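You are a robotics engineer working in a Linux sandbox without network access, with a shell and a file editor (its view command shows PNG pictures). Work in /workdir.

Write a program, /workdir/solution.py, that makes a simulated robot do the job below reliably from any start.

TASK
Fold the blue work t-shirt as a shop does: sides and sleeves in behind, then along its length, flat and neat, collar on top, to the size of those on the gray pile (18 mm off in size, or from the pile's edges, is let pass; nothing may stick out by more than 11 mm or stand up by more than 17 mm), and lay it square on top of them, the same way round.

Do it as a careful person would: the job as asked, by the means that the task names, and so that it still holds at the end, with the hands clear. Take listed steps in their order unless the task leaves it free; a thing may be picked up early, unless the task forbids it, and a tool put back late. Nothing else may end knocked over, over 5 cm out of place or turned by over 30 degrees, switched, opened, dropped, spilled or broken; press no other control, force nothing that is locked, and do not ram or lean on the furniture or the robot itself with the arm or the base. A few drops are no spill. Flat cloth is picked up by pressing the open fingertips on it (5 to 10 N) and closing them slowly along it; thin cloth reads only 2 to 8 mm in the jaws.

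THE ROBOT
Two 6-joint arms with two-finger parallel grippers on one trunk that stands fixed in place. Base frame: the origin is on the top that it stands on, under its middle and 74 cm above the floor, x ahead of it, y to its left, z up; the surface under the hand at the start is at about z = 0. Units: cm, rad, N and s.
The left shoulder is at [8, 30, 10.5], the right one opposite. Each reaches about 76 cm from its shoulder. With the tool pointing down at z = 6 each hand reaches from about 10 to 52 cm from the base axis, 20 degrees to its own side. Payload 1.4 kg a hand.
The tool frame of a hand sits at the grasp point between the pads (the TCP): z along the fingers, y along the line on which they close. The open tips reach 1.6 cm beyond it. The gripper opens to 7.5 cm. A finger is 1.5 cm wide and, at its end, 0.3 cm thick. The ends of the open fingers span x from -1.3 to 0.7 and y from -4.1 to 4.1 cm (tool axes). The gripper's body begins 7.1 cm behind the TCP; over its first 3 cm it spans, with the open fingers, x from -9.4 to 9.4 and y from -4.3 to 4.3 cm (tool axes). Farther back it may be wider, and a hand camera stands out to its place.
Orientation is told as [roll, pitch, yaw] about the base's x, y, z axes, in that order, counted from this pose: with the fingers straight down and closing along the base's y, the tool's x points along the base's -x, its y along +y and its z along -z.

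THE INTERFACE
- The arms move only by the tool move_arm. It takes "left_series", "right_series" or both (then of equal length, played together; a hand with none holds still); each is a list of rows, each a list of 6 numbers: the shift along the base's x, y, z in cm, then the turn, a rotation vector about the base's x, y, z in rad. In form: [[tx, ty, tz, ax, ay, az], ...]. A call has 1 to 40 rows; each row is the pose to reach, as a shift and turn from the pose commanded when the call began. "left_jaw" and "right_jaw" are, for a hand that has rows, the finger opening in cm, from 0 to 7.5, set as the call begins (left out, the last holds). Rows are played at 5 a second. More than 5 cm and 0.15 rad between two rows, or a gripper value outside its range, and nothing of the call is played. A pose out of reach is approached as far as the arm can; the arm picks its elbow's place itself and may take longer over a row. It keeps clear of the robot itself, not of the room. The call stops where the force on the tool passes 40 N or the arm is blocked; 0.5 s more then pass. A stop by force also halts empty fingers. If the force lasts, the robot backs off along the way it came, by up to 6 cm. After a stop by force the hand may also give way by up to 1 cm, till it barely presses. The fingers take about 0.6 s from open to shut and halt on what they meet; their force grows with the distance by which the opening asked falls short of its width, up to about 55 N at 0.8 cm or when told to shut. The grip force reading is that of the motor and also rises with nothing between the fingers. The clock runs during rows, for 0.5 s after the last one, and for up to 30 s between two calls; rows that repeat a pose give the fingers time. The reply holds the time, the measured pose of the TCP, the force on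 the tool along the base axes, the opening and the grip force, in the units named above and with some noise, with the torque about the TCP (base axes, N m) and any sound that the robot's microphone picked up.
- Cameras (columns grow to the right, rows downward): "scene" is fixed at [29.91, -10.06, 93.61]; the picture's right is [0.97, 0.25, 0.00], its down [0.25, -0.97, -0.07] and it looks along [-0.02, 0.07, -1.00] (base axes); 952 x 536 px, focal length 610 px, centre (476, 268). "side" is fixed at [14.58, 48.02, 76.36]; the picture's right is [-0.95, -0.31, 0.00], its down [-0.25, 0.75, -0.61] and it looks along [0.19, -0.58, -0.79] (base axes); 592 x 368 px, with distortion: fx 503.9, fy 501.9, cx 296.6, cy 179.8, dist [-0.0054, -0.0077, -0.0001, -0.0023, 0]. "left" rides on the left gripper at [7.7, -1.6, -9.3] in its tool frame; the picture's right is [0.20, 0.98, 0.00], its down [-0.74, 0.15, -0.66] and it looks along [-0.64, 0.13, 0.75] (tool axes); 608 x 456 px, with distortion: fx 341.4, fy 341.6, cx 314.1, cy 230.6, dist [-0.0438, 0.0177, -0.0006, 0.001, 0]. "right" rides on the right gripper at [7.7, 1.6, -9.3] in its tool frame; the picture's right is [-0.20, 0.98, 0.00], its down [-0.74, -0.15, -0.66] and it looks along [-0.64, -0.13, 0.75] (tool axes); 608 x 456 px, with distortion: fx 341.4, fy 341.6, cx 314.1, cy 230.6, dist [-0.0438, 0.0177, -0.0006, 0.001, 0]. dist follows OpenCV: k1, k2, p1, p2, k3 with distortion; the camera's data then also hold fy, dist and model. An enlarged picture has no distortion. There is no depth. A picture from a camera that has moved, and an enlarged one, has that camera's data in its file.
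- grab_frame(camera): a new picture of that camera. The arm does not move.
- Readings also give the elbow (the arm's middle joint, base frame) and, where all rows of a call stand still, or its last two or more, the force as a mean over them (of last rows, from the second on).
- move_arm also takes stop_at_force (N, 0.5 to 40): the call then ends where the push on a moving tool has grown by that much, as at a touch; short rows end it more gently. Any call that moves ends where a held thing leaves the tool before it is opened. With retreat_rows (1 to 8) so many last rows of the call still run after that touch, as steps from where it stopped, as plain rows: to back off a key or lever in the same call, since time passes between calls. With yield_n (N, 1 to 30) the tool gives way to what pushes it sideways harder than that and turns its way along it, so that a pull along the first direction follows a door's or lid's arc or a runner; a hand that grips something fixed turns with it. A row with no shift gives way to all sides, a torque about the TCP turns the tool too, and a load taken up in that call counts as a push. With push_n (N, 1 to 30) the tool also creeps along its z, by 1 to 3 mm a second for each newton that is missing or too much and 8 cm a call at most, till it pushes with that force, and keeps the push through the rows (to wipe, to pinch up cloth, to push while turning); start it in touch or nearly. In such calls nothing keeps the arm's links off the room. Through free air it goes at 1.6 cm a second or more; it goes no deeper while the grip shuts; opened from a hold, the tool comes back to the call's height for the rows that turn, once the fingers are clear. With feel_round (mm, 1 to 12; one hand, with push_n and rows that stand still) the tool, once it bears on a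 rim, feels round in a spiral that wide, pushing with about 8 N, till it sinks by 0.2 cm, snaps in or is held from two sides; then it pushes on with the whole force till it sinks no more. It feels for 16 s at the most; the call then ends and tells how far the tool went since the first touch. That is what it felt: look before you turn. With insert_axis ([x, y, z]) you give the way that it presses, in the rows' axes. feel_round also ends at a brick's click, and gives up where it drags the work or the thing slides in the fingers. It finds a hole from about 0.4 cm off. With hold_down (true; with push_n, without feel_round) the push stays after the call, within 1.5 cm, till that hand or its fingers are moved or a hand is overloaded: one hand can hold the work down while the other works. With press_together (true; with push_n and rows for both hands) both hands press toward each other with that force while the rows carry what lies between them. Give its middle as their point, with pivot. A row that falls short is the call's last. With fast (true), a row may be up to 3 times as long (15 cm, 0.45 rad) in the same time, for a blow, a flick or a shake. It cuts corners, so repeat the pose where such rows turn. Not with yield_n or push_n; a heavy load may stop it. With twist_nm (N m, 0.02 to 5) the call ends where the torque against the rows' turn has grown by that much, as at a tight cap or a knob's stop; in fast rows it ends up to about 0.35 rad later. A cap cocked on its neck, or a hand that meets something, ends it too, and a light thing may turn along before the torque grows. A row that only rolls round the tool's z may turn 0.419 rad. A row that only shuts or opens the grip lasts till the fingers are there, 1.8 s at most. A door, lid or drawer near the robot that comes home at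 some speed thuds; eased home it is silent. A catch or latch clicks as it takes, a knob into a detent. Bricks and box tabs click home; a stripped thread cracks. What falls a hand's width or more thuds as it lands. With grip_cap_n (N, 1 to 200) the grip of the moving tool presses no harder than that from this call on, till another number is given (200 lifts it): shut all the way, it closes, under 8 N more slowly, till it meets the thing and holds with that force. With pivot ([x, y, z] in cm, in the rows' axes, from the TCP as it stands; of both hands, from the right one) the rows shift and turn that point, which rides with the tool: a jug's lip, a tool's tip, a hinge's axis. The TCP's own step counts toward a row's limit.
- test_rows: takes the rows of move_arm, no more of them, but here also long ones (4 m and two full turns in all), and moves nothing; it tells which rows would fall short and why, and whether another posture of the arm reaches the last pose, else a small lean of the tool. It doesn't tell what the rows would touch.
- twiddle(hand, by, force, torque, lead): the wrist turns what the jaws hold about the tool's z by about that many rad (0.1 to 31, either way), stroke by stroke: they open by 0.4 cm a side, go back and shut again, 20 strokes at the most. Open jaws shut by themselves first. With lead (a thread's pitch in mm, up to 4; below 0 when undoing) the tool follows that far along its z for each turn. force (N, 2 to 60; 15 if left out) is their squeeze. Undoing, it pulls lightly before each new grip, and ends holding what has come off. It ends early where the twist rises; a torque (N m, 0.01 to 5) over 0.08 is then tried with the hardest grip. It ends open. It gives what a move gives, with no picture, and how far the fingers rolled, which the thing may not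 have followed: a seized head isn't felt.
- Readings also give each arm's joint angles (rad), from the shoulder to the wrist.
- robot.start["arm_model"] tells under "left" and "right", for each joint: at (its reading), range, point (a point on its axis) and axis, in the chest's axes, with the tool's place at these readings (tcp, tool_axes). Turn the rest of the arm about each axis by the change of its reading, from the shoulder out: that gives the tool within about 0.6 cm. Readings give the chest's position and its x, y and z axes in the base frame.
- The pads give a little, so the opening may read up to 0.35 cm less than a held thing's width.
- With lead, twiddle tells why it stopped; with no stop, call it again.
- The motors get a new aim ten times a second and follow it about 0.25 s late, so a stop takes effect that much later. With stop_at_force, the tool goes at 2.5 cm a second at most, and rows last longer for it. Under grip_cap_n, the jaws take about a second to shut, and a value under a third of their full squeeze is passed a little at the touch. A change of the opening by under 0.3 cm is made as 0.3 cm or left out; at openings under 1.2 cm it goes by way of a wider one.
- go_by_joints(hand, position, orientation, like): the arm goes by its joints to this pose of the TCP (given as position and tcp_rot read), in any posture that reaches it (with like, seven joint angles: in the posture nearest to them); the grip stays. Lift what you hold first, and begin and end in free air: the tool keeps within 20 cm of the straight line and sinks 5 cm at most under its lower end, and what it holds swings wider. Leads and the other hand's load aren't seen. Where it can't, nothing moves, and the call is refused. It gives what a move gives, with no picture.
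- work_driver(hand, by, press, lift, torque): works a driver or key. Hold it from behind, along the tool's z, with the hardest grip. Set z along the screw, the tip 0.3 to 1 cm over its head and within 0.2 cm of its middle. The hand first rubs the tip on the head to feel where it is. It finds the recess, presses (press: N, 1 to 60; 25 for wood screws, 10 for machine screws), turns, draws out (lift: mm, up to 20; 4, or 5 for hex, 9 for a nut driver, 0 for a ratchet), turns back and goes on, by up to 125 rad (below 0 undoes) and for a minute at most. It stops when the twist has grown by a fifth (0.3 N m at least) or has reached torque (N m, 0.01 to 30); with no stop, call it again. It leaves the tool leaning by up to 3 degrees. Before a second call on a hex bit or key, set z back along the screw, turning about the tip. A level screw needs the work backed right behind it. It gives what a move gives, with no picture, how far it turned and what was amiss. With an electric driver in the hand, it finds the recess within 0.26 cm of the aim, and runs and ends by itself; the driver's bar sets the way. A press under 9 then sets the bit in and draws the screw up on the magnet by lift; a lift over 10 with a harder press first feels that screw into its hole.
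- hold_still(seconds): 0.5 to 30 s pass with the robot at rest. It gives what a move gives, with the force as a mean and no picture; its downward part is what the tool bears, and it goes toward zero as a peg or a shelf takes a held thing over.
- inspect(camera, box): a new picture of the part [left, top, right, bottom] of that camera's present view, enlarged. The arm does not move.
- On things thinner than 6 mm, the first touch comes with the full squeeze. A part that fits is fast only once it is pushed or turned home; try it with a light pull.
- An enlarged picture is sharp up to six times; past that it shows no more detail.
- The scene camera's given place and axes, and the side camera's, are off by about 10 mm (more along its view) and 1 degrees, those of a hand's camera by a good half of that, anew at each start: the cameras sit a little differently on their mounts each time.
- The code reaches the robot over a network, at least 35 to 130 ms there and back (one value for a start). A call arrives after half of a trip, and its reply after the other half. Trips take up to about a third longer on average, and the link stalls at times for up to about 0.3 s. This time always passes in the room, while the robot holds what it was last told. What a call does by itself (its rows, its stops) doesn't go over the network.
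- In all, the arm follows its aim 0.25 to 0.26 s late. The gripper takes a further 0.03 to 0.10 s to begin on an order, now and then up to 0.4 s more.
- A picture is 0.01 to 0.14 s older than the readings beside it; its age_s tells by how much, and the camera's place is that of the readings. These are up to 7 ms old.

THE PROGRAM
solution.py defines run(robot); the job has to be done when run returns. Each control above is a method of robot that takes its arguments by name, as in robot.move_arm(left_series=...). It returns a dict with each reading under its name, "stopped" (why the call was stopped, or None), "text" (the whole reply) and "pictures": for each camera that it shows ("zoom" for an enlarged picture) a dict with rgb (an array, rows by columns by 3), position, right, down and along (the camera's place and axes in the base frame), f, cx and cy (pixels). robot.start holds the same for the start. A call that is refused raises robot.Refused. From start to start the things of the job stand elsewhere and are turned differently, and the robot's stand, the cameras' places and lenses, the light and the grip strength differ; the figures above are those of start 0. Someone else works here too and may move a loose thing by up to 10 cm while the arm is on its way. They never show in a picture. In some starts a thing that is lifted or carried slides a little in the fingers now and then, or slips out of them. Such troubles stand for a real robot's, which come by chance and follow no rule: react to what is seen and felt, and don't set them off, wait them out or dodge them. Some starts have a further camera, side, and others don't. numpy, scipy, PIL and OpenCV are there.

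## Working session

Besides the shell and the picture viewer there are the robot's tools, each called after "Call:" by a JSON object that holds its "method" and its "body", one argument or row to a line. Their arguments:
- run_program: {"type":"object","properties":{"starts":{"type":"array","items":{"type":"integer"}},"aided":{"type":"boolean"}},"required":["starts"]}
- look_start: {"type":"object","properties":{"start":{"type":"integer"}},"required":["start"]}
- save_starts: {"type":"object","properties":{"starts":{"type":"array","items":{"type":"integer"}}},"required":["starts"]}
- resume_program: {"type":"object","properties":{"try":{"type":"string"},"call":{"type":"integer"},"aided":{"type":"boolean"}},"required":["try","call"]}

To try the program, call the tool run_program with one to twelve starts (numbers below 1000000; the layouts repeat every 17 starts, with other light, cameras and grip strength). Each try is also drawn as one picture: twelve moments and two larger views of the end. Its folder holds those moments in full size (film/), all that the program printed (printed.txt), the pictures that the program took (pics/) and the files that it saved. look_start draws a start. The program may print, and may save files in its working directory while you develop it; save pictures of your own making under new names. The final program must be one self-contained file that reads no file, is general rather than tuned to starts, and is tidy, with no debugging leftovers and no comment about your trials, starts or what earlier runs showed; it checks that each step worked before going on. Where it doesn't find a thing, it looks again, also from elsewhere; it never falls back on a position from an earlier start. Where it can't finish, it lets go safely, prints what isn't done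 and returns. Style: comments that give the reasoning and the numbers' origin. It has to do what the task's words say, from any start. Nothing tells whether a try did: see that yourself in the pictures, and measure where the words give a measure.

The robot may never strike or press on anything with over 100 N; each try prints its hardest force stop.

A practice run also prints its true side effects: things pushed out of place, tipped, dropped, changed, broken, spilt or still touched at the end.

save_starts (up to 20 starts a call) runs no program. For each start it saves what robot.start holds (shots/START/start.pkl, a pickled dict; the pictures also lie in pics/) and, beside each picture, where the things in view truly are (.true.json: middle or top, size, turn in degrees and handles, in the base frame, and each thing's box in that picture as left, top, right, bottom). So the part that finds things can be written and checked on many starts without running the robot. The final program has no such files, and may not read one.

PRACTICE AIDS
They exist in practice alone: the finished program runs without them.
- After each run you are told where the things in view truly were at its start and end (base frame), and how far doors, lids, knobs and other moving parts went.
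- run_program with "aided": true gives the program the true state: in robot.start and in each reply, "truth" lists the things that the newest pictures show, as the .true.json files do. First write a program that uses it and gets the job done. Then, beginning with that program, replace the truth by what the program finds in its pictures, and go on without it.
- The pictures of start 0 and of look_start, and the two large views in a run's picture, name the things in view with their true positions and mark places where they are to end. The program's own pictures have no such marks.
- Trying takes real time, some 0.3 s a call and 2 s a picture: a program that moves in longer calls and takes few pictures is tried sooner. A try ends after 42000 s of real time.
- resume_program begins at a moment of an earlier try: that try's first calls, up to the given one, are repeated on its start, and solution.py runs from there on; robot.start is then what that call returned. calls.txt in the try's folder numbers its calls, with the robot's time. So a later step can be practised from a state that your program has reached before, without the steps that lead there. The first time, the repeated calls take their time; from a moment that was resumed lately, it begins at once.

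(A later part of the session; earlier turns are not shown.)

```bash
cd /workdir; cat src/5_job.py
```

```text
# ---------------------------------------------------------------- finding things

def over(pose, points, z, yaw, tilt=0.0):
    """States for both hands, from places and yaws in the pose's own axes."""
    states = np.zeros((2, 6))
    states[:, :2], states[:, 2] = to_base(pose, points), z
    states[:, 3], states[:, 4] = pose[2] + np.asarray(yaw), tilt
    return states


def left_only(state):
    return np.array([state, PARKED[0, RIGHT]])


def observe(arms, find, what):
    """What find() makes of the scene with the hands out of the way, and that view."""
    for place in PARKED:
        arms.travel(place)
        view = arms.look("scene")
        found = find(view)
        if found is not None:
            return found, view
    raise GiveUp(what + " is not to be seen")


def survey(arms):
    """Calibrate on the spread shirt, and return the pile's pose."""
    # Each hand's camera looks at its end of the shirt twice, turned by 35 degrees in between,
    # which tells the error of its mount from that of the wrist.
    stops = [([[38, 4], [8, 5]], rad([-115, -65])), ([[42, 0], [10, 0]], rad([-150, -30]))]
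    for _ in range(3):
        shirt, view = observe(arms, find_spread_shirt, "the spread blue shirt")
        if abs(wrap(shirt[2] - np.pi / 2)) > rad(45):
            raise GiveUp("the shirt doesn't lie with its hem to the left hand and its collar to the right")
        views = [view]
        for points, yaws in stops:
            arms.travel(arms.reachable(over(shirt, points, 13, yaws)), **jaws(BOTH, 0))
            views += [arms.look(camera) for camera in ("left", "right", "scene")]
        _, mounts, slack, share = calibrate(views, shirt)
        log("cal", share, np.degrees(slack[:, :3]).ravel(), slack[:, 3:].ravel())
        if share > 0.7:
            arms.learn(mounts, slack)
            pile = find_pile(views[-1])
            return observe(arms, find_pile, "the gray pile")[0] if pile is None else pile
    raise GiveUp("the cameras don't agree on where the shirt lies")


def approach(arms, hands, find, what, plan, opening, floor):
    """Find the cloth, plan on it and bring the hands over their grips; anew if it has been moved."""
    for _ in range(4):
        found, before = observe(arms, find, what)
        legs = plan(found)
        arms.travel(arms.at_height(hands, floor + 3, legs[0][0]), **jaws(hands, opening))
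        hull = cv2.convexHull(blue_outline(before, floor).astype(np.float32))[:, 0]
        now = blue_outline(arms.look("scene"), floor)
        now = now[before.clear(before.sights_to(now, floor))]
        if np.sum(outside(hull, now) > 1.0) < 10:
            return found, legs
        log("MOVED")
    raise GiveUp(what + " doesn't stay in its place")


def plan_legs(arms, legs):
    """Settle the legs of one hold together.

    The first row stands for the pinch and the last 3 cm down to it; there both fingers must be level.
    """
    rows = np.concatenate([legs[0][:1] + [0, 0, 3, 0, 0, 0]] + [leg[1:] for leg in legs])
    stiffness = np.tile([3, 0.3, 0.6], (len(rows), 2, 1))
    stiffness[0] = [10, 1e4, 3]
    rows = settle(rows, stiffness, arms.slack)
    ends = np.cumsum([0] + [len(leg) - 1 for leg in legs])
    return [rows[a:b + 1] for a, b in zip(ends, ends[1:])]


def gap_to_pile(pose, along, pile):
    """Distance to the pile from an edge across the folded shirt, so far along the pose's heading."""
    edge = to_base(pose, np.c_[np.full(7, along), np.linspace(-10.5, 10.5, 7)])
    return outside(FOLDED, to_own(pile, edge)).min()


# ---------------------------------------------------------------- the sides

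FAR, NEAR = -1, 1    # the sign of each side in the shirt's own axes


def with_sides_in(sides):
    """The shirt's outline with those sides folded away."""
    across = np.clip(SHIRT[:, 1], -10 if FAR in sides else -99, 10 if NEAR in sides else 99)
    return np.c_[SHIRT[:, 0], across]


def plan_side(arms, shirt, side, inset, pile):
    """Lift the line of the fold until the side hangs, carry it inward, and lay it back outward.

    The hanging side meets the table on the inner side of the line, so it ends up behind the front.
    """
    half = np.array([V['half'][0], V['half'][1 if side == FAR else 2]]) - inset
    grips = np.c_[[44.15, 3.35], side * half]
    # Each row: inward and up at the hem, inward and up at the shoulder, degrees of tilt.  The heights
    # are what hangs from each hand: 8 cm of side at the hem, 18 cm of sleeve at the shoulder.
    path = np.array([[0, 0.4, 0, 0.4, 0], [1, 3.5, 1.5, 6, 0], [3, 6.5, 5, 12, 0], [6, 8.7, 10, 16.5, 6],
                     [10.2, 9.2, 15, 17.3, 15], [9.2, 5.7, 14, 15.5, 21], [5, 4.5, 7, 12, 30],
                     [1.5, 3.2, 2, 7, 30], [-1.5, 2, -1.5, 2.8, 30], [-3, 1.5, -3, 1.5, 30]])
    path[3:6, 2:4] += (10.35 - (V['half'][1] + V['half'][2]) / 2) * np.array([[0, .8], [.6, .8], [.6, .6]])
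    if side == FAR:    # a hem that lies near the robot is drawn farther out, to leave room for the hand
        path[5:, 0] -= np.clip(31 - to_base(shirt, [48, 0])[0], 0, 10) * np.array([0.1, 0.35, 0.65, 0.9, 1])
    # The cameras point away from each other, unless the right wrist can't roll that far.
    roll = wrap(shirt[2] - heading(to_base(shirt, grips[RIGHT] + [0, 3]) - FEET[RIGHT]))
    yaws = np.array([-np.pi, -np.pi if roll > rad(118) else 0])
    way, span = [], np.linalg.norm(grips[LEFT] - grips[RIGHT])
    for row in path:
        points = grips - np.outer(row[[0, 2]], [0, side])
        points[LEFT, 0] -= span - np.sqrt(span ** 2 - np.sum((row[:2] - row[2:4]) ** 2))
        way.append(over(shirt, points, row[[1, 3]], yaws, -side * np.cos(yaws) * rad(row[4])))
    legs = [way[:5], way[4:]]
    if side == NEAR:    # the finished strip is drawn on to where both hands reach its middle
        middle = np.array([V['mid'][0], V['mid'][1], rad(V['f'])])
        while gap_to_pile(middle, 23.7, pile) < 2 and middle[1] > -16:
            middle[1] -= 0.5
        legs.append([way[-1], over(middle, grips - [24.4, 0], 1.5, yaws, way[-1][:, 4] / 2)])
    return plan_legs(arms, [paced(leg, 2.1) for leg in legs])


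def fold_side(arms, side, done, pile):
    before, after = with_sides_in(done), with_sides_in(done + [side])
    for inset in (0, 1):
        _, legs = approach(arms, BOTH, lambda view: find_spread_shirt(view, before), "the blue shirt",
                           lambda shirt: plan_side(arms, shirt, side, inset, pile), 4, SHIRT_Z)
        arms.pinch(BOTH, 4, SHIRT_Z, 8.5, EMPTY)
        for leg in legs:
            arms.carry(BOTH, leg)
        arms.set_jaws(BOTH, 3.5)
        arms.play(arms.steer([arms.aim - np.c_[3 * tool_axes(arms.aim)[..., 2], np.zeros((2, 3))]], 3))
        shirt, view = observe(arms, lambda view: find_spread_shirt(view, after, 0.5), "the blue shirt")
        edge = np.sort(side * to_own(shirt, blue_outline(view, SHIRT_Z))[:, 1])[-4]
        log("side", side, shirt, edge)
        if edge < 12.5:
            return
    raise GiveUp("a side or sleeve still shows")


# ---------------------------------------------------------------- the length

def plan_half(arms, strip, pile):
    """Lift the strip's middle towards the collar, then carry it over the hem's half and lay it down."""
    pose, (near, far, _), _ = strip
    fold = V['fold']
    across = np.array([np.polyval(far, fold) + V['inset'], np.polyval(near, fold) - V['inset']])
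    h = V['h']
    back = 1.7 - h
    end = back + V['total']
    while gap_to_pile(pose, fold + end, pile) < 4 and end > back + 27:
        end -= 0.5

    def both(along, z, tilt=0, wider=0):
        points = np.c_[[fold + along] * 2, across + [-wider, wider]]
        return over(pose, points, z, rad(V['yaws']), rad(tilt) * -np.sin(rad(V['yaws'])))

    rise = [both(0, 0.5), both(-0.3, 2), both(back, h)]
    cross = [rise[-1], both(end - 12, V['H'] or h, -10), both(end - 6.5, 11, -15)]
    lower = [cross[-1], both(end - 3, 6.5, -15), both(end - 1, 3.3, -15, 0.3), both(end, 2.2, -15, 0.3)]
    return plan_legs(arms, [paced(rise, 2.1), paced(cross, V['speed'] / 5, 0.2), paced(lower, 2.1)])


def fold_length(arms, pile):
    (pose, _, _), legs = approach(arms, BOTH, lambda view: find_folded(view, 0.6, np.pi / 2), "the narrowed shirt",
                                  lambda strip: plan_half(arms, strip, pile), 6, 0.5)
    # Leaning fingers skid outward as they press, 1.6 cm a radian; the hands then keep the span they got.
    outward, start = unit(pose[2] - np.pi / 2), arms.aim.copy()
    start[:, :2] -= 1.6 * np.maximum(start[:, 5:], 0) * outward
    arms.go(start)
    arms.pinch(BOTH, 6, 0.5, 8.5, 0.3)
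    skid = np.outer((arms.where() - legs[0][0])[:, :2] @ outward, outward)
    for number, leg in enumerate(legs):
        leg = leg + np.c_[skid, np.zeros((2, 4))]
        arms.carry(BOTH, leg, fast=number == 1)
        snap(arms, "scene", "side")
    arms.set_jaws(BOTH, 4.5)


# ---------------------------------------------------------------- onto the pile

TRAIL = 15.5    # cloth drawn by a corner turns about a point this far behind the fingers, like a trailer


def above_pile(arms, pile):
    """The left hand's place for a picture of the whole pile from 36 cm, past its shut fingers."""
    states = left_only([0, 0, 0, pile[2] + rad(95), rad(-20), rad(-25)])
    for _ in range(4):
        states[LEFT, :3] = np.r_[pile[:2], 5] - tool_axes(states[LEFT]) @ [-8.8, 1.9, 22]
        states = arms.reachable(states)
    return states


def measure_pile(arms, pile):
    """The pile's pose as seen from above, from where the hand will let go, and by the scene camera.

    Each view is off by up to 1 cm in a way of its own, so the shirt is only ever compared with the
    pile as the same view shows it.  Also returns the hand's place for the view from above.
    """
    for _ in range(3):
        station = above_pile(arms, pile)
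        arms.travel(station, **jaws([LEFT], 0))
        from_above = find_pile(arms.look("left"))
        if from_above is not None and np.linalg.norm((from_above - pile)[:2]) < 4:
            break
        pile = observe(arms, find_pile, "the gray pile")[0] if from_above is None else from_above
    else:
        raise GiveUp("the gray pile is not to be seen from above")
    arms.travel(arms.reachable(left_only(over(from_above, [4, 8.5], 11, rad(-80))[LEFT])))
    close = fit_pile([arms.look("left")], from_above, reaches=(3, 1.5, 1))[0]
    arms.travel(PARKED[1])
    scene = fit_pile([arms.look("scene")], close, reaches=(3, 1.5, 1))[0]
    log("piles", pile, from_above, close, scene)
    return station, from_above, close, scene


def towing_way(grip, angle, goal, goal_angle):
    """Places and headings for the trailer's turning point: a curve, then 5 cm straight on."""
    start, end = grip - TRAIL * unit(angle), goal - TRAIL * unit(goal_angle)
    if np.linalg.norm(end - start) < 8:    # too near for a curve: steer across and straighten out
        steer = goal_angle + np.clip(wrap(heading(end - start) - goal_angle), -0.3, 0.3)
        steer = steer if np.linalg.norm(end - start) > 3 else goal_angle
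        return np.linspace(start, end, 14), np.interp(range(14), [0, 3, 10, 13], [angle, steer, steer, goal_angle])
    bend = end - 5 * unit(goal_angle)
    handle = np.linalg.norm(bend - start)
    curve = CubicHermiteSpline([0, 1], [start, bend], handle * unit(np.array([angle, goal_angle])))
    steps = np.linspace(0, 1, 13)
    return np.vstack([curve(steps), end]), np.unwrap(np.r_[heading(curve(steps, 1)), goal_angle])


def towed_heading(points, grip, angle, shape):
    """The held shirt's heading, from its sides and fold; shape is its outline around the fingers.

    The cloth near the fingers is lifted and the hem unrolls at the back, so neither is used.
    """
    own = to_own(np.r_[grip, angle], points)
    points = points[(np.linalg.norm(own, axis=1) > 9) & (own[:, 0] > shape[:, 0].min() + 6)]
    change, left = robust_fit(lambda x: outside(shape, to_own(np.r_[grip, angle] + x, points)) * 3,
                              [0.8, 0.8, 0.25], (9, 6, 4, 3, 2, 2))
    log("  towed", change[:2], np.degrees(change[2]).round(1), len(left), np.sum(abs(left) < 3))
    return angle + change[2]


def tow(arms, pile, seen_pile):
    """Take the folded shirt by the left corner of its fold and draw it up onto the pile.

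    Lifted, it would fall open; drawn, it keeps its shape, and the pile's edge unrolls its hem.
    """
    # The fingers close along the shirt if the wrist can roll that far at the end.
    yaw = max(-np.pi / 2, heading(to_base(pile, [9, 8]) - FEET[LEFT]) - rad(110) - pile[2])

    def plan(package):
        pose, (side, _, front), half_length = package
        corner = np.array([np.polyval(front, 9), np.polyval(side, half_length - 2)])
        return plan_legs(arms, [np.array([left_only(over(pose, corner - V['corner'], z, yaw)[LEFT]) for z in (1, 4)])])

    (pose, (left, right, _), half_length), legs = approach(
        arms, [LEFT], lambda view: find_folded(view, 1.2, np.pi / 2), "the folded shirt", plan, 6, 1.0)
    log("package", pose[:2], np.degrees(pose[2]), 2 * half_length, np.polyval(left - right, [3 - half_length, half_length]))
    if not 10 < half_length < 15:
        raise GiveUp("the fold along the length didn't hold")
    arms.pinch([LEFT], 6, 1.0, 7, 0.5)
    held = to_own(pose, legs[0][0, LEFT, :2]) - [2.0, 0.9]    # the pinch gathers that much cloth
    ends = np.array([-half_length, half_length])
    shape = np.vstack([np.c_[ends, np.polyval(right, ends)], np.c_[ends, np.polyval(left, ends)][::-1]]) - held
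    diagonal, angle = heading(held), pose[2]
    yaw = arms.aim[LEFT, 3] - angle
    goal = to_base(pile, held + [0.3, 0.25])                  # the pile gives by about that much
    arms.go(left_only(np.r_[arms.where()[LEFT, :2] + 1.5 * unit(angle + diagonal), 6, arms.aim[LEFT, 3:]]), 2.2)
    for rest in (24, 12, 5, 2, 0):
        points, angles = towing_way(arms.where()[LEFT, :2], angle + diagonal, goal, pile[2] + diagonal)
        to_go = np.r_[np.cumsum(np.linalg.norm(np.diff(points, axis=0), axis=1)[::-1])[::-1], 0]
        if rest and to_go[0] < rest + 1:
            continue
        way = np.zeros((len(points), 6))
        reach = points + TRAIL * unit(angles) - FEET[LEFT]
        way[:, :2] = FEET[LEFT] + reach * np.maximum(1, 19 / np.linalg.norm(reach, axis=1))[:, None]
        way[:, 2], way[:, 3] = np.interp(to_go, [0, 10], [6.5, V['zd']]), angles - diagonal + yaw
        way = [*way[to_go > rest][1:], [np.interp(-rest, -to_go, column) for column in way.T]]
        if not arms.carry([LEFT], arms.steer([left_only(state) for state in way], 2.2)):
            raise GiveUp("the shirt slipped out of the fingers on its way to the pile")
        outline = to_base(pile, to_own(seen_pile, draped_outline(arms.look("scene"), seen_pile)))
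        expected = np.interp(-rest, -to_go, angles) - diagonal
        angle = towed_heading(outline, arms.where()[LEFT, :2], expected, shape)
        log("DRAG", rest, "expected", np.degrees(expected - pile[2]).round(1), "seen", np.degrees(angle - pile[2]).round(1),
            "middle", to_own(pile, to_base(np.r_[arms.where()[LEFT, :2], angle], -held)))
        snap(arms, "left", "side")
    arms.go(arms.at_height([LEFT], 5.8))
    arms.set_jaws([LEFT], 5)


def judge(arms, station, pile):
    """The shirt's pose in the pile's axes, and its half size along them."""
    arms.travel(station, 13)
    arms.set_jaws([LEFT], 0)
    points = to_own(pile, draped_outline(arms.look("left"), pile))
    snap(arms, "scene", "side")
    found = square_up(points, np.zeros(3), HALF_SIZE[0]) if len(points) > 40 else None
    if found is None:
        raise GiveUp("the shirt is not on the pile")
    low, high = np.percentile(points, [0.5, 99.5], axis=0)
    log("JUDGE", (low + high) / 2, np.degrees(found[0][2]).round(1), "size", high - low)
    return np.r_[(low + high) / 2, found[0][2]], (high - low) / 2


def nudge(arms, pile, error):
    """Slide the shirt on the pile under two spread fingertips."""
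    at = np.array(V['at']) + V['lead'] * unit(heading(-error[:2]))
    start = arms.reachable(left_only(over(pile, to_base(error, at), 9, error[2])[LEFT]))
    start[LEFT, 4] = 0
    arms.travel(start, 11, **jaws([LEFT], 7.5))
    arms.press([LEFT], PILE_Z + 1, V['force'])
    goal = arms.where()[LEFT] + np.r_[to_base(pile, at) - start[LEFT, :2], 0, -error[2], 0, 0]
    for _ in range(2):
        arms.go(left_only(arms.aim[LEFT] + (goal - arms.where()[LEFT]) * [1, 1, 0, 1, 0, 0]), 0.8)
    snap(arms, "left", "scene")
    arms.go(left_only(np.r_[arms.where()[LEFT, :2], 9, arms.aim[LEFT, 3:]]), 2.5)


def lay_on_pile(arms, pile):
    station, from_above, pile, from_scene = measure_pile(arms, pile)
    tow(arms, pile, from_scene)
    error, half_size = judge(arms, station, from_above)
    for _ in range(2):
        if abs(error * [1, 1, 12]).max() < 0.4:
            break
        nudge(arms, pile, error)
        error, half_size = judge(arms, station, from_above)
    if abs(half_size - HALF_SIZE).max() > 0.9:
        raise GiveUp("the shirt is on the pile, but measures %.1f by %.1f cm" % tuple(2 * half_size))
    if (abs(error[:2]) + abs(half_size - HALF_SIZE)).max() > 1.8:
        raise GiveUp("the shirt is on the pile, but not square with it")


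def run(robot):
    arms = Arms(robot)
    to_do = ["folding the sides in", "folding the shirt along its length", "laying it square on the pile"]
    try:
        pile = survey(arms)
        fold_side(arms, FAR, [], pile)
        fold_side(arms, NEAR, [FAR], pile)
        to_do.pop(0)
        fold_length(arms, pile)
        to_do.pop(0)
        lay_on_pile(arms, pile)
        print("Done: the folded shirt lies on the pile.")
    except (GiveUp, robot.Refused) as reason:
        print("Not done: %s (%s)." % (", ".join(to_do), reason))
    try:
        arms.set_jaws(BOTH, 5)
        arms.travel(PARKED[1], 14)
    except (GiveUp, robot.Refused) as reason:
        print("The hands are open but not parked (%s)." % reason)
```

```bash
cd /workdir; cat src/3_vision.py
```

```text
# ---------------------------------------------------------------- the things
# Outlines are measured from pictures, in cm.  A shirt's heading runs from its collar to its hem,
# which on a folded one is from the collar to the fold.

# The spread shirt, from the back of its neck: collar point, shoulder, sleeve, armpit, hem.
HALF_SHIRT = np.array([[0, 0], [-0.15, 2.2], [-0.6, 4.3], [-1.65, 5.8], [-0.5, 6.85], [1.45, 12.1],
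                       [3.45, 17.2], [9.55, 27.45], [10.55, 28.15], [20.25, 22.1], [18.65, 18.23],
                       [48.15, 18.23]])
SHIRT = np.vstack([HALF_SHIRT * [1, -1], HALF_SHIRT[:0:-1]])
SHIRT_Z = 0.3

# A gray folded shirt, from its middle; it fills 24.4 by 21.5 cm.
FOLDED = np.array([[10.9, -9.1], [11.6, -3.7], [11.8, 2.3], [11.3, 9.4], [9.3, 9.5], [5.3, 10.2],
                   [-8.2, 10.3], [-9.8, 9.3], [-10.5, 5.7], [-11.8, 4.3], [-11, 0], [-11.6, -2.7],
                   [-11.6, -9.3], [-9.2, -9.3], [-8.3, -10.6], [2.7, -9.9], [8.7, -9.2]])
HALF_SIZE = np.array([12.2, 10.75])
PILE_GEAR = np.array([5.7, -0.7])              # the yellow print on the upper shirt
LOWER_SHIRT = np.array([-0.9, -0.4, rad(-3)])  # the lower shirt's pose in the upper one's axes
PILE_Z = 4.1


# ---------------------------------------------------------------- pictures

class View:
    """A picture, its camera, and what the robot itself hides in it."""

    def __init__(self, picture, balls, hand=None, tip=None, tool=None, opening=0.0):
        smooth = cv2.GaussianBlur(picture["rgb"].astype(np.float32), (0, 0), 1.0)
        red, green, blue = np.moveaxis(smooth, -1, 0)
        total = red + green + blue + 30    # shares ignore the exposure; 30 drowns the dark noise
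        self.red, self.light = red, np.log(total)
        self.blue = (blue - red) / total > 0.1
        self.yellow = (green - blue) / total > 0.17
        self.lens = np.array([[picture["f"], 0, picture["cx"]],
                              [0, picture.get("fy", picture["f"]), picture["cy"]], [0, 0, 1.0]])
        self.distortion = np.array(picture.get("dist", np.zeros(5)), float)
        self.place = np.array(picture["position"], float)
        self.turn = Rotation.from_matrix(np.array([picture[k] for k in ("right", "down", "along")]).T)
        self.told = self.place, self.turn, tip, tool
        self.balls, self.hand, self.tip, self.tool, self.opening = balls, hand, tip, tool, opening

    def correct(self, mounts, slack):
        """Apply the mount's error (shift and turn; on a hand, in the tool's axes) and the wrist's."""
        place, turn, tip, tool = self.told
        frame, mount = (np.eye(3), mounts[2]) if self.hand is None else (tool, mounts[self.hand])
        self.place, self.turn = place + frame @ mount[:3], Rotation.from_rotvec(frame @ mount[3:]) * turn
        if self.hand is not None:
            wrist = Rotation.from_rotvec(slack_turn(self.hand, tip, tool, slack[self.hand]))
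            self.tip, self.tool = tip + np.r_[slack[self.hand, 3:], 0], wrist.as_matrix() @ tool
            self.place, self.turn = self.tip + wrist.apply(self.place - tip), wrist * self.turn
        return self

    def sights(self, pixels):
        """Lines of sight through the pixels, in the camera's axes."""
        if len(pixels) == 0:
            return np.zeros((0, 3))
        flat = cv2.undistortPoints(np.asarray(pixels, float)[:, None], self.lens, self.distortion)
        return np.c_[flat[:, 0], np.ones(len(pixels))]

    def on_level(self, sights, z):
        """Where the lines of sight cross height z, and the pixels per cm there."""
        rays = sights @ self.turn.as_matrix().T
        depth = (z - self.place[2]) / np.minimum(rays[:, 2], -0.01)
        return self.place[:2] + rays[:, :2] * depth[:, None], self.lens[0, 0] / depth

    def sights_to(self, points, z):
        seen = (np.c_[points, np.broadcast_to(z, len(points))] - self.place) @ self.turn.as_matrix()
        return seen / np.maximum(seen[:, 2:], 1e-3)

    def sample(self, image, points, z):
        """The image's values at base points (..., 2) at height z; NaN outside the picture."""
        sights = self.sights_to(points.reshape(-1, 2), z)
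        sights = np.c_[np.clip(sights[:, :2], -1.5, 1.5), np.ones(len(sights))]
        pixels = cv2.projectPoints(sights, np.zeros(3), np.zeros(3), self.lens, self.distortion)[0]
        values = map_coordinates(image.astype(np.float32), pixels[:, 0, ::-1].T, order=1, cval=np.nan)
        return values.reshape(points.shape[:-1])

    def clear(self, sights, room=2):
        """Which lines of sight pass the robot by, with so many cm of room."""
        rays = sights @ self.turn.as_matrix().T
        rays /= np.linalg.norm(rays, axis=1, keepdims=True)
        free = rays[:, 2] < -0.3
        for hand, balls in enumerate(self.balls):
            if hand == self.hand:
                # Its own fingers make a wedge in the tool's plane x = 0.7.
                eye, way = (self.place - self.tip) @ self.tool, rays @ self.tool
                hit = eye + way * ((0.7 - eye[0]) / np.minimum(way[:, :1], -1e-6))
                free &= (hit[:, 2] > 0.5) | (abs(abs(hit[:, 1]) - self.opening / 2) > 0.5 - hit[:, 2] / 3)
            else:
                miss = np.linalg.norm(np.cross(rays[:, None], balls - self.place), axis=-1)
                free &= (miss > RADII + room).all(1)
        return free

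    def blue_edge(self, on_table=True):
        """Lines of sight to the blue cloth's edge, every third pixel, where nothing hides it.

        on_table leaves out the stretches that have anything but the bright table beyond them.
        """
        mask = cv2.morphologyEx(self.blue.astype(np.uint8), cv2.MORPH_OPEN, np.ones((3, 3)))
        mask = cv2.morphologyEx(mask, cv2.MORPH_CLOSE, np.ones((7, 7)))
        contours = cv2.findContours(mask, cv2.RETR_EXTERNAL, cv2.CHAIN_APPROX_NONE)[0]
        found, steps = [np.zeros((0, 2))], np.arange(-5, 7.1, 0.5)
        for contour in contours:
            if cv2.contourArea(contour) < 400:
                continue
            points = contour[:, 0].astype(float)
            normals = unit(heading(np.roll(points, -4, 0) - np.roll(points, 4, 0)) + np.pi / 2)[::3]
            points = points[::3]

            def across(image, offsets):
                at = points[:, None] + normals[:, None] * offsets[:, None]
                return map_coordinates(image.astype(np.float32), [at[..., 1], at[..., 0]], order=1, cval=-1)

            # Colour is blurred more than brightness, so against the table the step in red is used.
            red = across(self.red, steps)
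            bright = red[:, -1] > 1.8 * red[:, 0] + 15
            shift = (steps[np.diff(red).argmax(1)] + 0.25) * bright
            printed = (across(self.blue | self.yellow, np.arange(6, 20, 2)) > 0.5).sum(1) > 1
            keep = (red.min(1) >= 0) & ~printed & (bright | (not on_table))
            found.append((points + normals * shift[:, None])[keep])
        sights = self.sights(np.vstack(found))
        return sights[self.clear(sights, 0 if on_table else 2)]

    def fingertips(self):
        """Line of sight to the hand's own shut fingertips, if they show against the cloth."""
        rows, columns = np.mgrid[-10:26, -20:21]
        wedge = (rows > 0) & (abs(columns) < 4.5 + 0.33 * rows)
        left, top = np.int32(self.lens[:2, 2] - [65, 95])    # they are some 45 px above the centre
        window = ~(self.blue | self.yellow)[top:top + 130, left:left + 130]
        fit = cv2.matchTemplate(window.astype(np.float32), wedge.astype(np.float32), cv2.TM_SQDIFF)
        misfit, _, (column, row), _ = cv2.minMaxLoc(fit)
        return self.sights([[left + column + 20, top + row + 10]] if misfit < 0.12 * wedge.size else [])

    def gears(self, z):
        """Middles of the yellow prints, taken to lie at height z, each with whether it is on blue."""
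        mask = cv2.morphologyEx(self.yellow.astype(np.uint8), cv2.MORPH_OPEN, np.ones((3, 3)))
        for contour in cv2.findContours(mask, cv2.RETR_EXTERNAL, cv2.CHAIN_APPROX_NONE)[0]:
            rim = self.on_level(self.sights(contour[:, 0]), z)[0]
            middle, radius = cv2.minEnclosingCircle(rim.astype(np.float32))
            if 2.5 < radius < 5.5 and in_work_area(rim).all():    # the print is 7.8 cm across
                around = self.sample(self.blue, middle + 5 * unit(np.arange(0, 6.3, 0.3)), z)
                yield np.array(middle), np.nansum(around) > 5


def in_work_area(points):
    """On the table before the robot; there are blue and yellow things elsewhere in the room."""
    return (points[:, 0] > 0) & (points[:, 0] < 72) & (abs(points[:, 1]) < 68)


def blue_outline(view, z):
    points = view.on_level(view.blue_edge(), z)[0]
    return points[in_work_area(points)]


def match(polygon, points, guess, widths=(4, 4, 2, 2, 1, 0.7, 0.7)):
    """The pose near guess that lays the polygon on the points, and the share that then fits."""
    change, left = robust_fit(lambda x: outside(polygon, to_own(guess + x, points)), [20, 20, 1], widths)
    return guess + change, np.mean(abs(left) < 1.5 * widths[-1])


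def find_spread_shirt(view, polygon=SHIRT, enough=0.65):
    """The shirt's pose, tried from twelve headings, or None."""
    points = blue_outline(view, SHIRT_Z)
    if len(points) < 60:
        return None
    middle = (points.min(0) + points.max(0)) / 2
    tries = [match(polygon, points[::5], np.r_[middle - [23, polygon[:, 1].mean()] @ axes(a), a],
                   (8, 8, 4, 4, 2, 2, 1)) for a in rad(np.arange(-150, 181, 30))]
    pose, share = match(polygon, points, max(tries, key=lambda t: t[1])[0])
    return np.r_[pose[:2], wrap(pose[2])] if share > enough else None


def calibrate(views, shirt):
    """Fit the shirt's pose, the cameras' mounts and the hands' slack to the shirt's known outline.

    The fingertips, which the hands' cameras see and the readings place, tie it all to the base.
    The spreads are the errors that the robot's description gives.  Returns pose, mounts (left,
    right, scene), slack and the share of the outline that fits.
    """
    edges = [view.blue_edge()[::2] for view in views]
    edges = [e[in_work_area(view.on_level(e, SHIRT_Z)[0])] for view, e in zip(views, edges)]
    tips = [(view, sight) for view in views if view.hand is not None for sight in view.fingertips()]

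    def split(x):
        return shirt + x[:3], x[3:21].reshape(3, 6), x[21:].reshape(2, 5)

    def residuals(x):
        pose, mounts, slack = split(x)
        points, scales = zip(*[v.correct(mounts, slack).on_level(e, SHIRT_Z) for v, e in zip(views, edges)])
        found = [outside(SHIRT, to_own(pose, np.vstack(points))) * np.concatenate(scales)]
        for view, sight in tips:
            tip = view.tip + view.tool @ [0.4, 0, 0]    # the tips' corner on the camera's side
            found.append(np.repeat(view.lens @ (view.sights_to([tip[:2]], tip[2])[0] - sight), 6))
        return np.concatenate(found)

    spread = ([3, 3, 0.04] + ([0.4] * 3 + [0.008] * 3) * 2 + [1, 1, 2] + [0.015] * 3
              + ([0.05] * 3 + [0.3] * 2) * 2)
    x, left = robust_fit(residuals, spread, (40, 40, 20, 15, 8, 8, 4, 4, 3, 3))
    return *split(x), np.mean(abs(left) < 4)


def pile_edges(view, upper, lower, reach):
    """Where the pile's rim shows against the table, looked for within reach of where it is expected.

    Returns rows of: on the upper shirt (0 or 1), the rim's point and normal in that shirt's own
    axes, and the point seen.  Each shirt is taken as its outline at two heights.
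    """
    sides = np.roll(FOLDED, -1, 0) - FOLDED
    counts = np.ceil(np.linalg.norm(sides, axis=1) / 0.7).astype(int)
    rim = np.vstack([p + np.outer((np.arange(n) + 0.5) / n, s) for p, s, n in zip(FOLDED, sides, counts)])
    normals = np.repeat(unit(heading(sides) - np.pi / 2), counts, 0)
    levels = [(upper, 3.6), (upper, 2.7), (lower, 1.5), (lower, 0.5)]
    steps, found = np.arange(-reach, reach, 0.08), [np.zeros((0, 7))]
    for pose, z in levels:
        sights = view.sights_to(to_base(pose, rim), z)
        outermost = view.clear(sights)
        for other, other_z in levels:
            outermost &= outside(FOLDED, to_own(other, view.on_level(sights, other_z)[0])) > -0.01
        if outermost.any():
            points, out = rim[outermost], normals[outermost]
            across = to_base(pose, points[:, None] + out[:, None] * steps[:, None])
            light = view.sample(view.light, across, z)
            rise = np.nan_to_num(light[:, 4:] - light[:, :-4])
            rows, best = np.arange(len(points)), rise.argmax(1) + 2
            near = abs(steps - steps[best, None]) < 0.6
            gray = np.where(near, view.sample(view.blue, across, z), 0).sum(1) < 1
            keep = gray & (rise.max(1) > 0.15)
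            found.append(np.c_[np.full(len(points), z > 2), points, out, across[rows, best]][keep])
    return np.vstack(found)


def fit_pile(views, guess, stacked=None, spread=(3, 3, 0.3), reaches=(3.0, 1.5)):
    """The upper gray shirt's pose, and how many cm of rim bear it out.

    stacked is its pose before cloth was drawn over it.  When it is nudged from there, the lower
    shirt goes along by a little over half.
    """
    def lower(upper):
        above = upper if stacked is None else stacked + [0.65, 0.65, 0.5] * (upper - stacked)
        return np.r_[to_base(above, LOWER_SHIRT[:2]), above[2] + LOWER_SHIRT[2]]

    def residuals(x):
        own = np.where(seen[:, :1], to_own(guess + x, seen[:, 5:]), to_own(lower(guess + x), seen[:, 5:]))
        return ((own - seen[:, 1:3]) * seen[:, 3:5]).sum(1)

    pose, left = guess, np.zeros(0)
    for reach in reaches:
        seen = np.vstack([pile_edges(view, pose, lower(pose), reach) for view in views])
        change, left = robust_fit(residuals, spread, reach * np.array([0.6, 0.4, 0.25, 0.25]))
        pose = guess + change
    return pose, 0.7 * np.sum(abs(left) < 0.35)


def find_pile(view):
    """The pile's pose, from the print that is not on blue and the rim round it, or None."""
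    tries = [fit_pile([view], np.r_[gear - PILE_GEAR @ axes(a), a], spread=(1.5, 1.5, 0.2))
             for gear, on_blue in view.gears(PILE_Z) if not on_blue for a in rad(np.arange(-160, 181, 20))]
    pose, support = max(tries, key=lambda t: t[1], default=(None, 0))
    return fit_pile([view], pose, reaches=(1.5, 1.0))[0] if support > 22 else None


def side_line(points, side, start, end):
    """Line (slope, offset) through a side's points between start and end along the own x.

    Points within the line count for less: white lettering on an edge looks like a notch.
    """
    points = points[(points[:, 0] > start) & (points[:, 0] < end) & (points[:, 1] * side > 6)]
    if len(points) < 6 or np.ptp(points[:, 0]) < 0.3 * (end - start):
        return None
    line = np.polyfit(*points.T, 1)
    for _ in range(5):
        beyond = side * (points[:, 1] - np.polyval(line, points[:, 0]))
        line = np.polyfit(*points.T, 1, w=1 / (1 + np.maximum(beyond / 1.5, -beyond / 0.4) ** 2))
    return line


def square_up(points, pose, half_length):
    """Lay a rectangle on an outline, starting from pose.

    Its heading is the mean of the two sides' and the front edge's.  Returns the pose, the lines of
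    the left, right and front edges in its axes, and its half length; or None if an edge is missing.
    """
    for _ in range(4):
        own = to_own(pose, points)
        lines = [side_line(own, side, 4 - half_length, half_length - 1.5) for side in (1, -1)]
        lines.append(side_line(own[:, ::-1], 1, -9, 9))
        back = own[(own[:, 0] < -6) & (abs(own[:, 1]) < 9), 0]
        if any(line is None for line in lines) or len(back) < 6:
            return None
        left, right, front = lines
        half_length = (front[1] - back.min()) / 2
        middle = [front[1] - half_length, (left[1] + right[1]) / 2]
        pose = np.r_[to_base(pose, middle), pose[2] + np.arctan((left[0] + right[0] - front[0]) / 3)]
    return pose, lines, half_length


def find_folded(view, z, near):
    """square_up() for the blue cloth, wherever it lies, heading within 45 degrees of near."""
    points = blue_outline(view, z)
    if len(points) < 40:
        return None
    angle = rad(cv2.minAreaRect(points.astype(np.float32))[2])
    angle = near + wrap(4 * (angle - near)) / 4
    own = points @ axes(angle).T
    middle = (own.min(0) + own.max(0)) / 2 @ axes(angle)
    return square_up(points, np.r_[middle, angle], np.ptp(own[:, 0]) / 2)


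def draped_outline(view, pile):
    """The folded shirt's outline where it lies partly or wholly on the pile.

    Its rim is 1.2 cm above what bears it.  It is stiff enough to stand 1 cm out over the pile's
    edge, and beyond that slopes down by about a half.
    """
    sights = view.blue_edge(on_table=False)
    points = view.on_level(sights, PILE_Z)[0]
    for _ in range(4):
        beyond = outside(FOLDED, to_own(pile, points))
        points = view.on_level(sights, 1.2 + np.clip(PILE_Z - 0.5 * (beyond - 1), 0, PILE_Z))[0]
    return points[in_work_area(points)]
```

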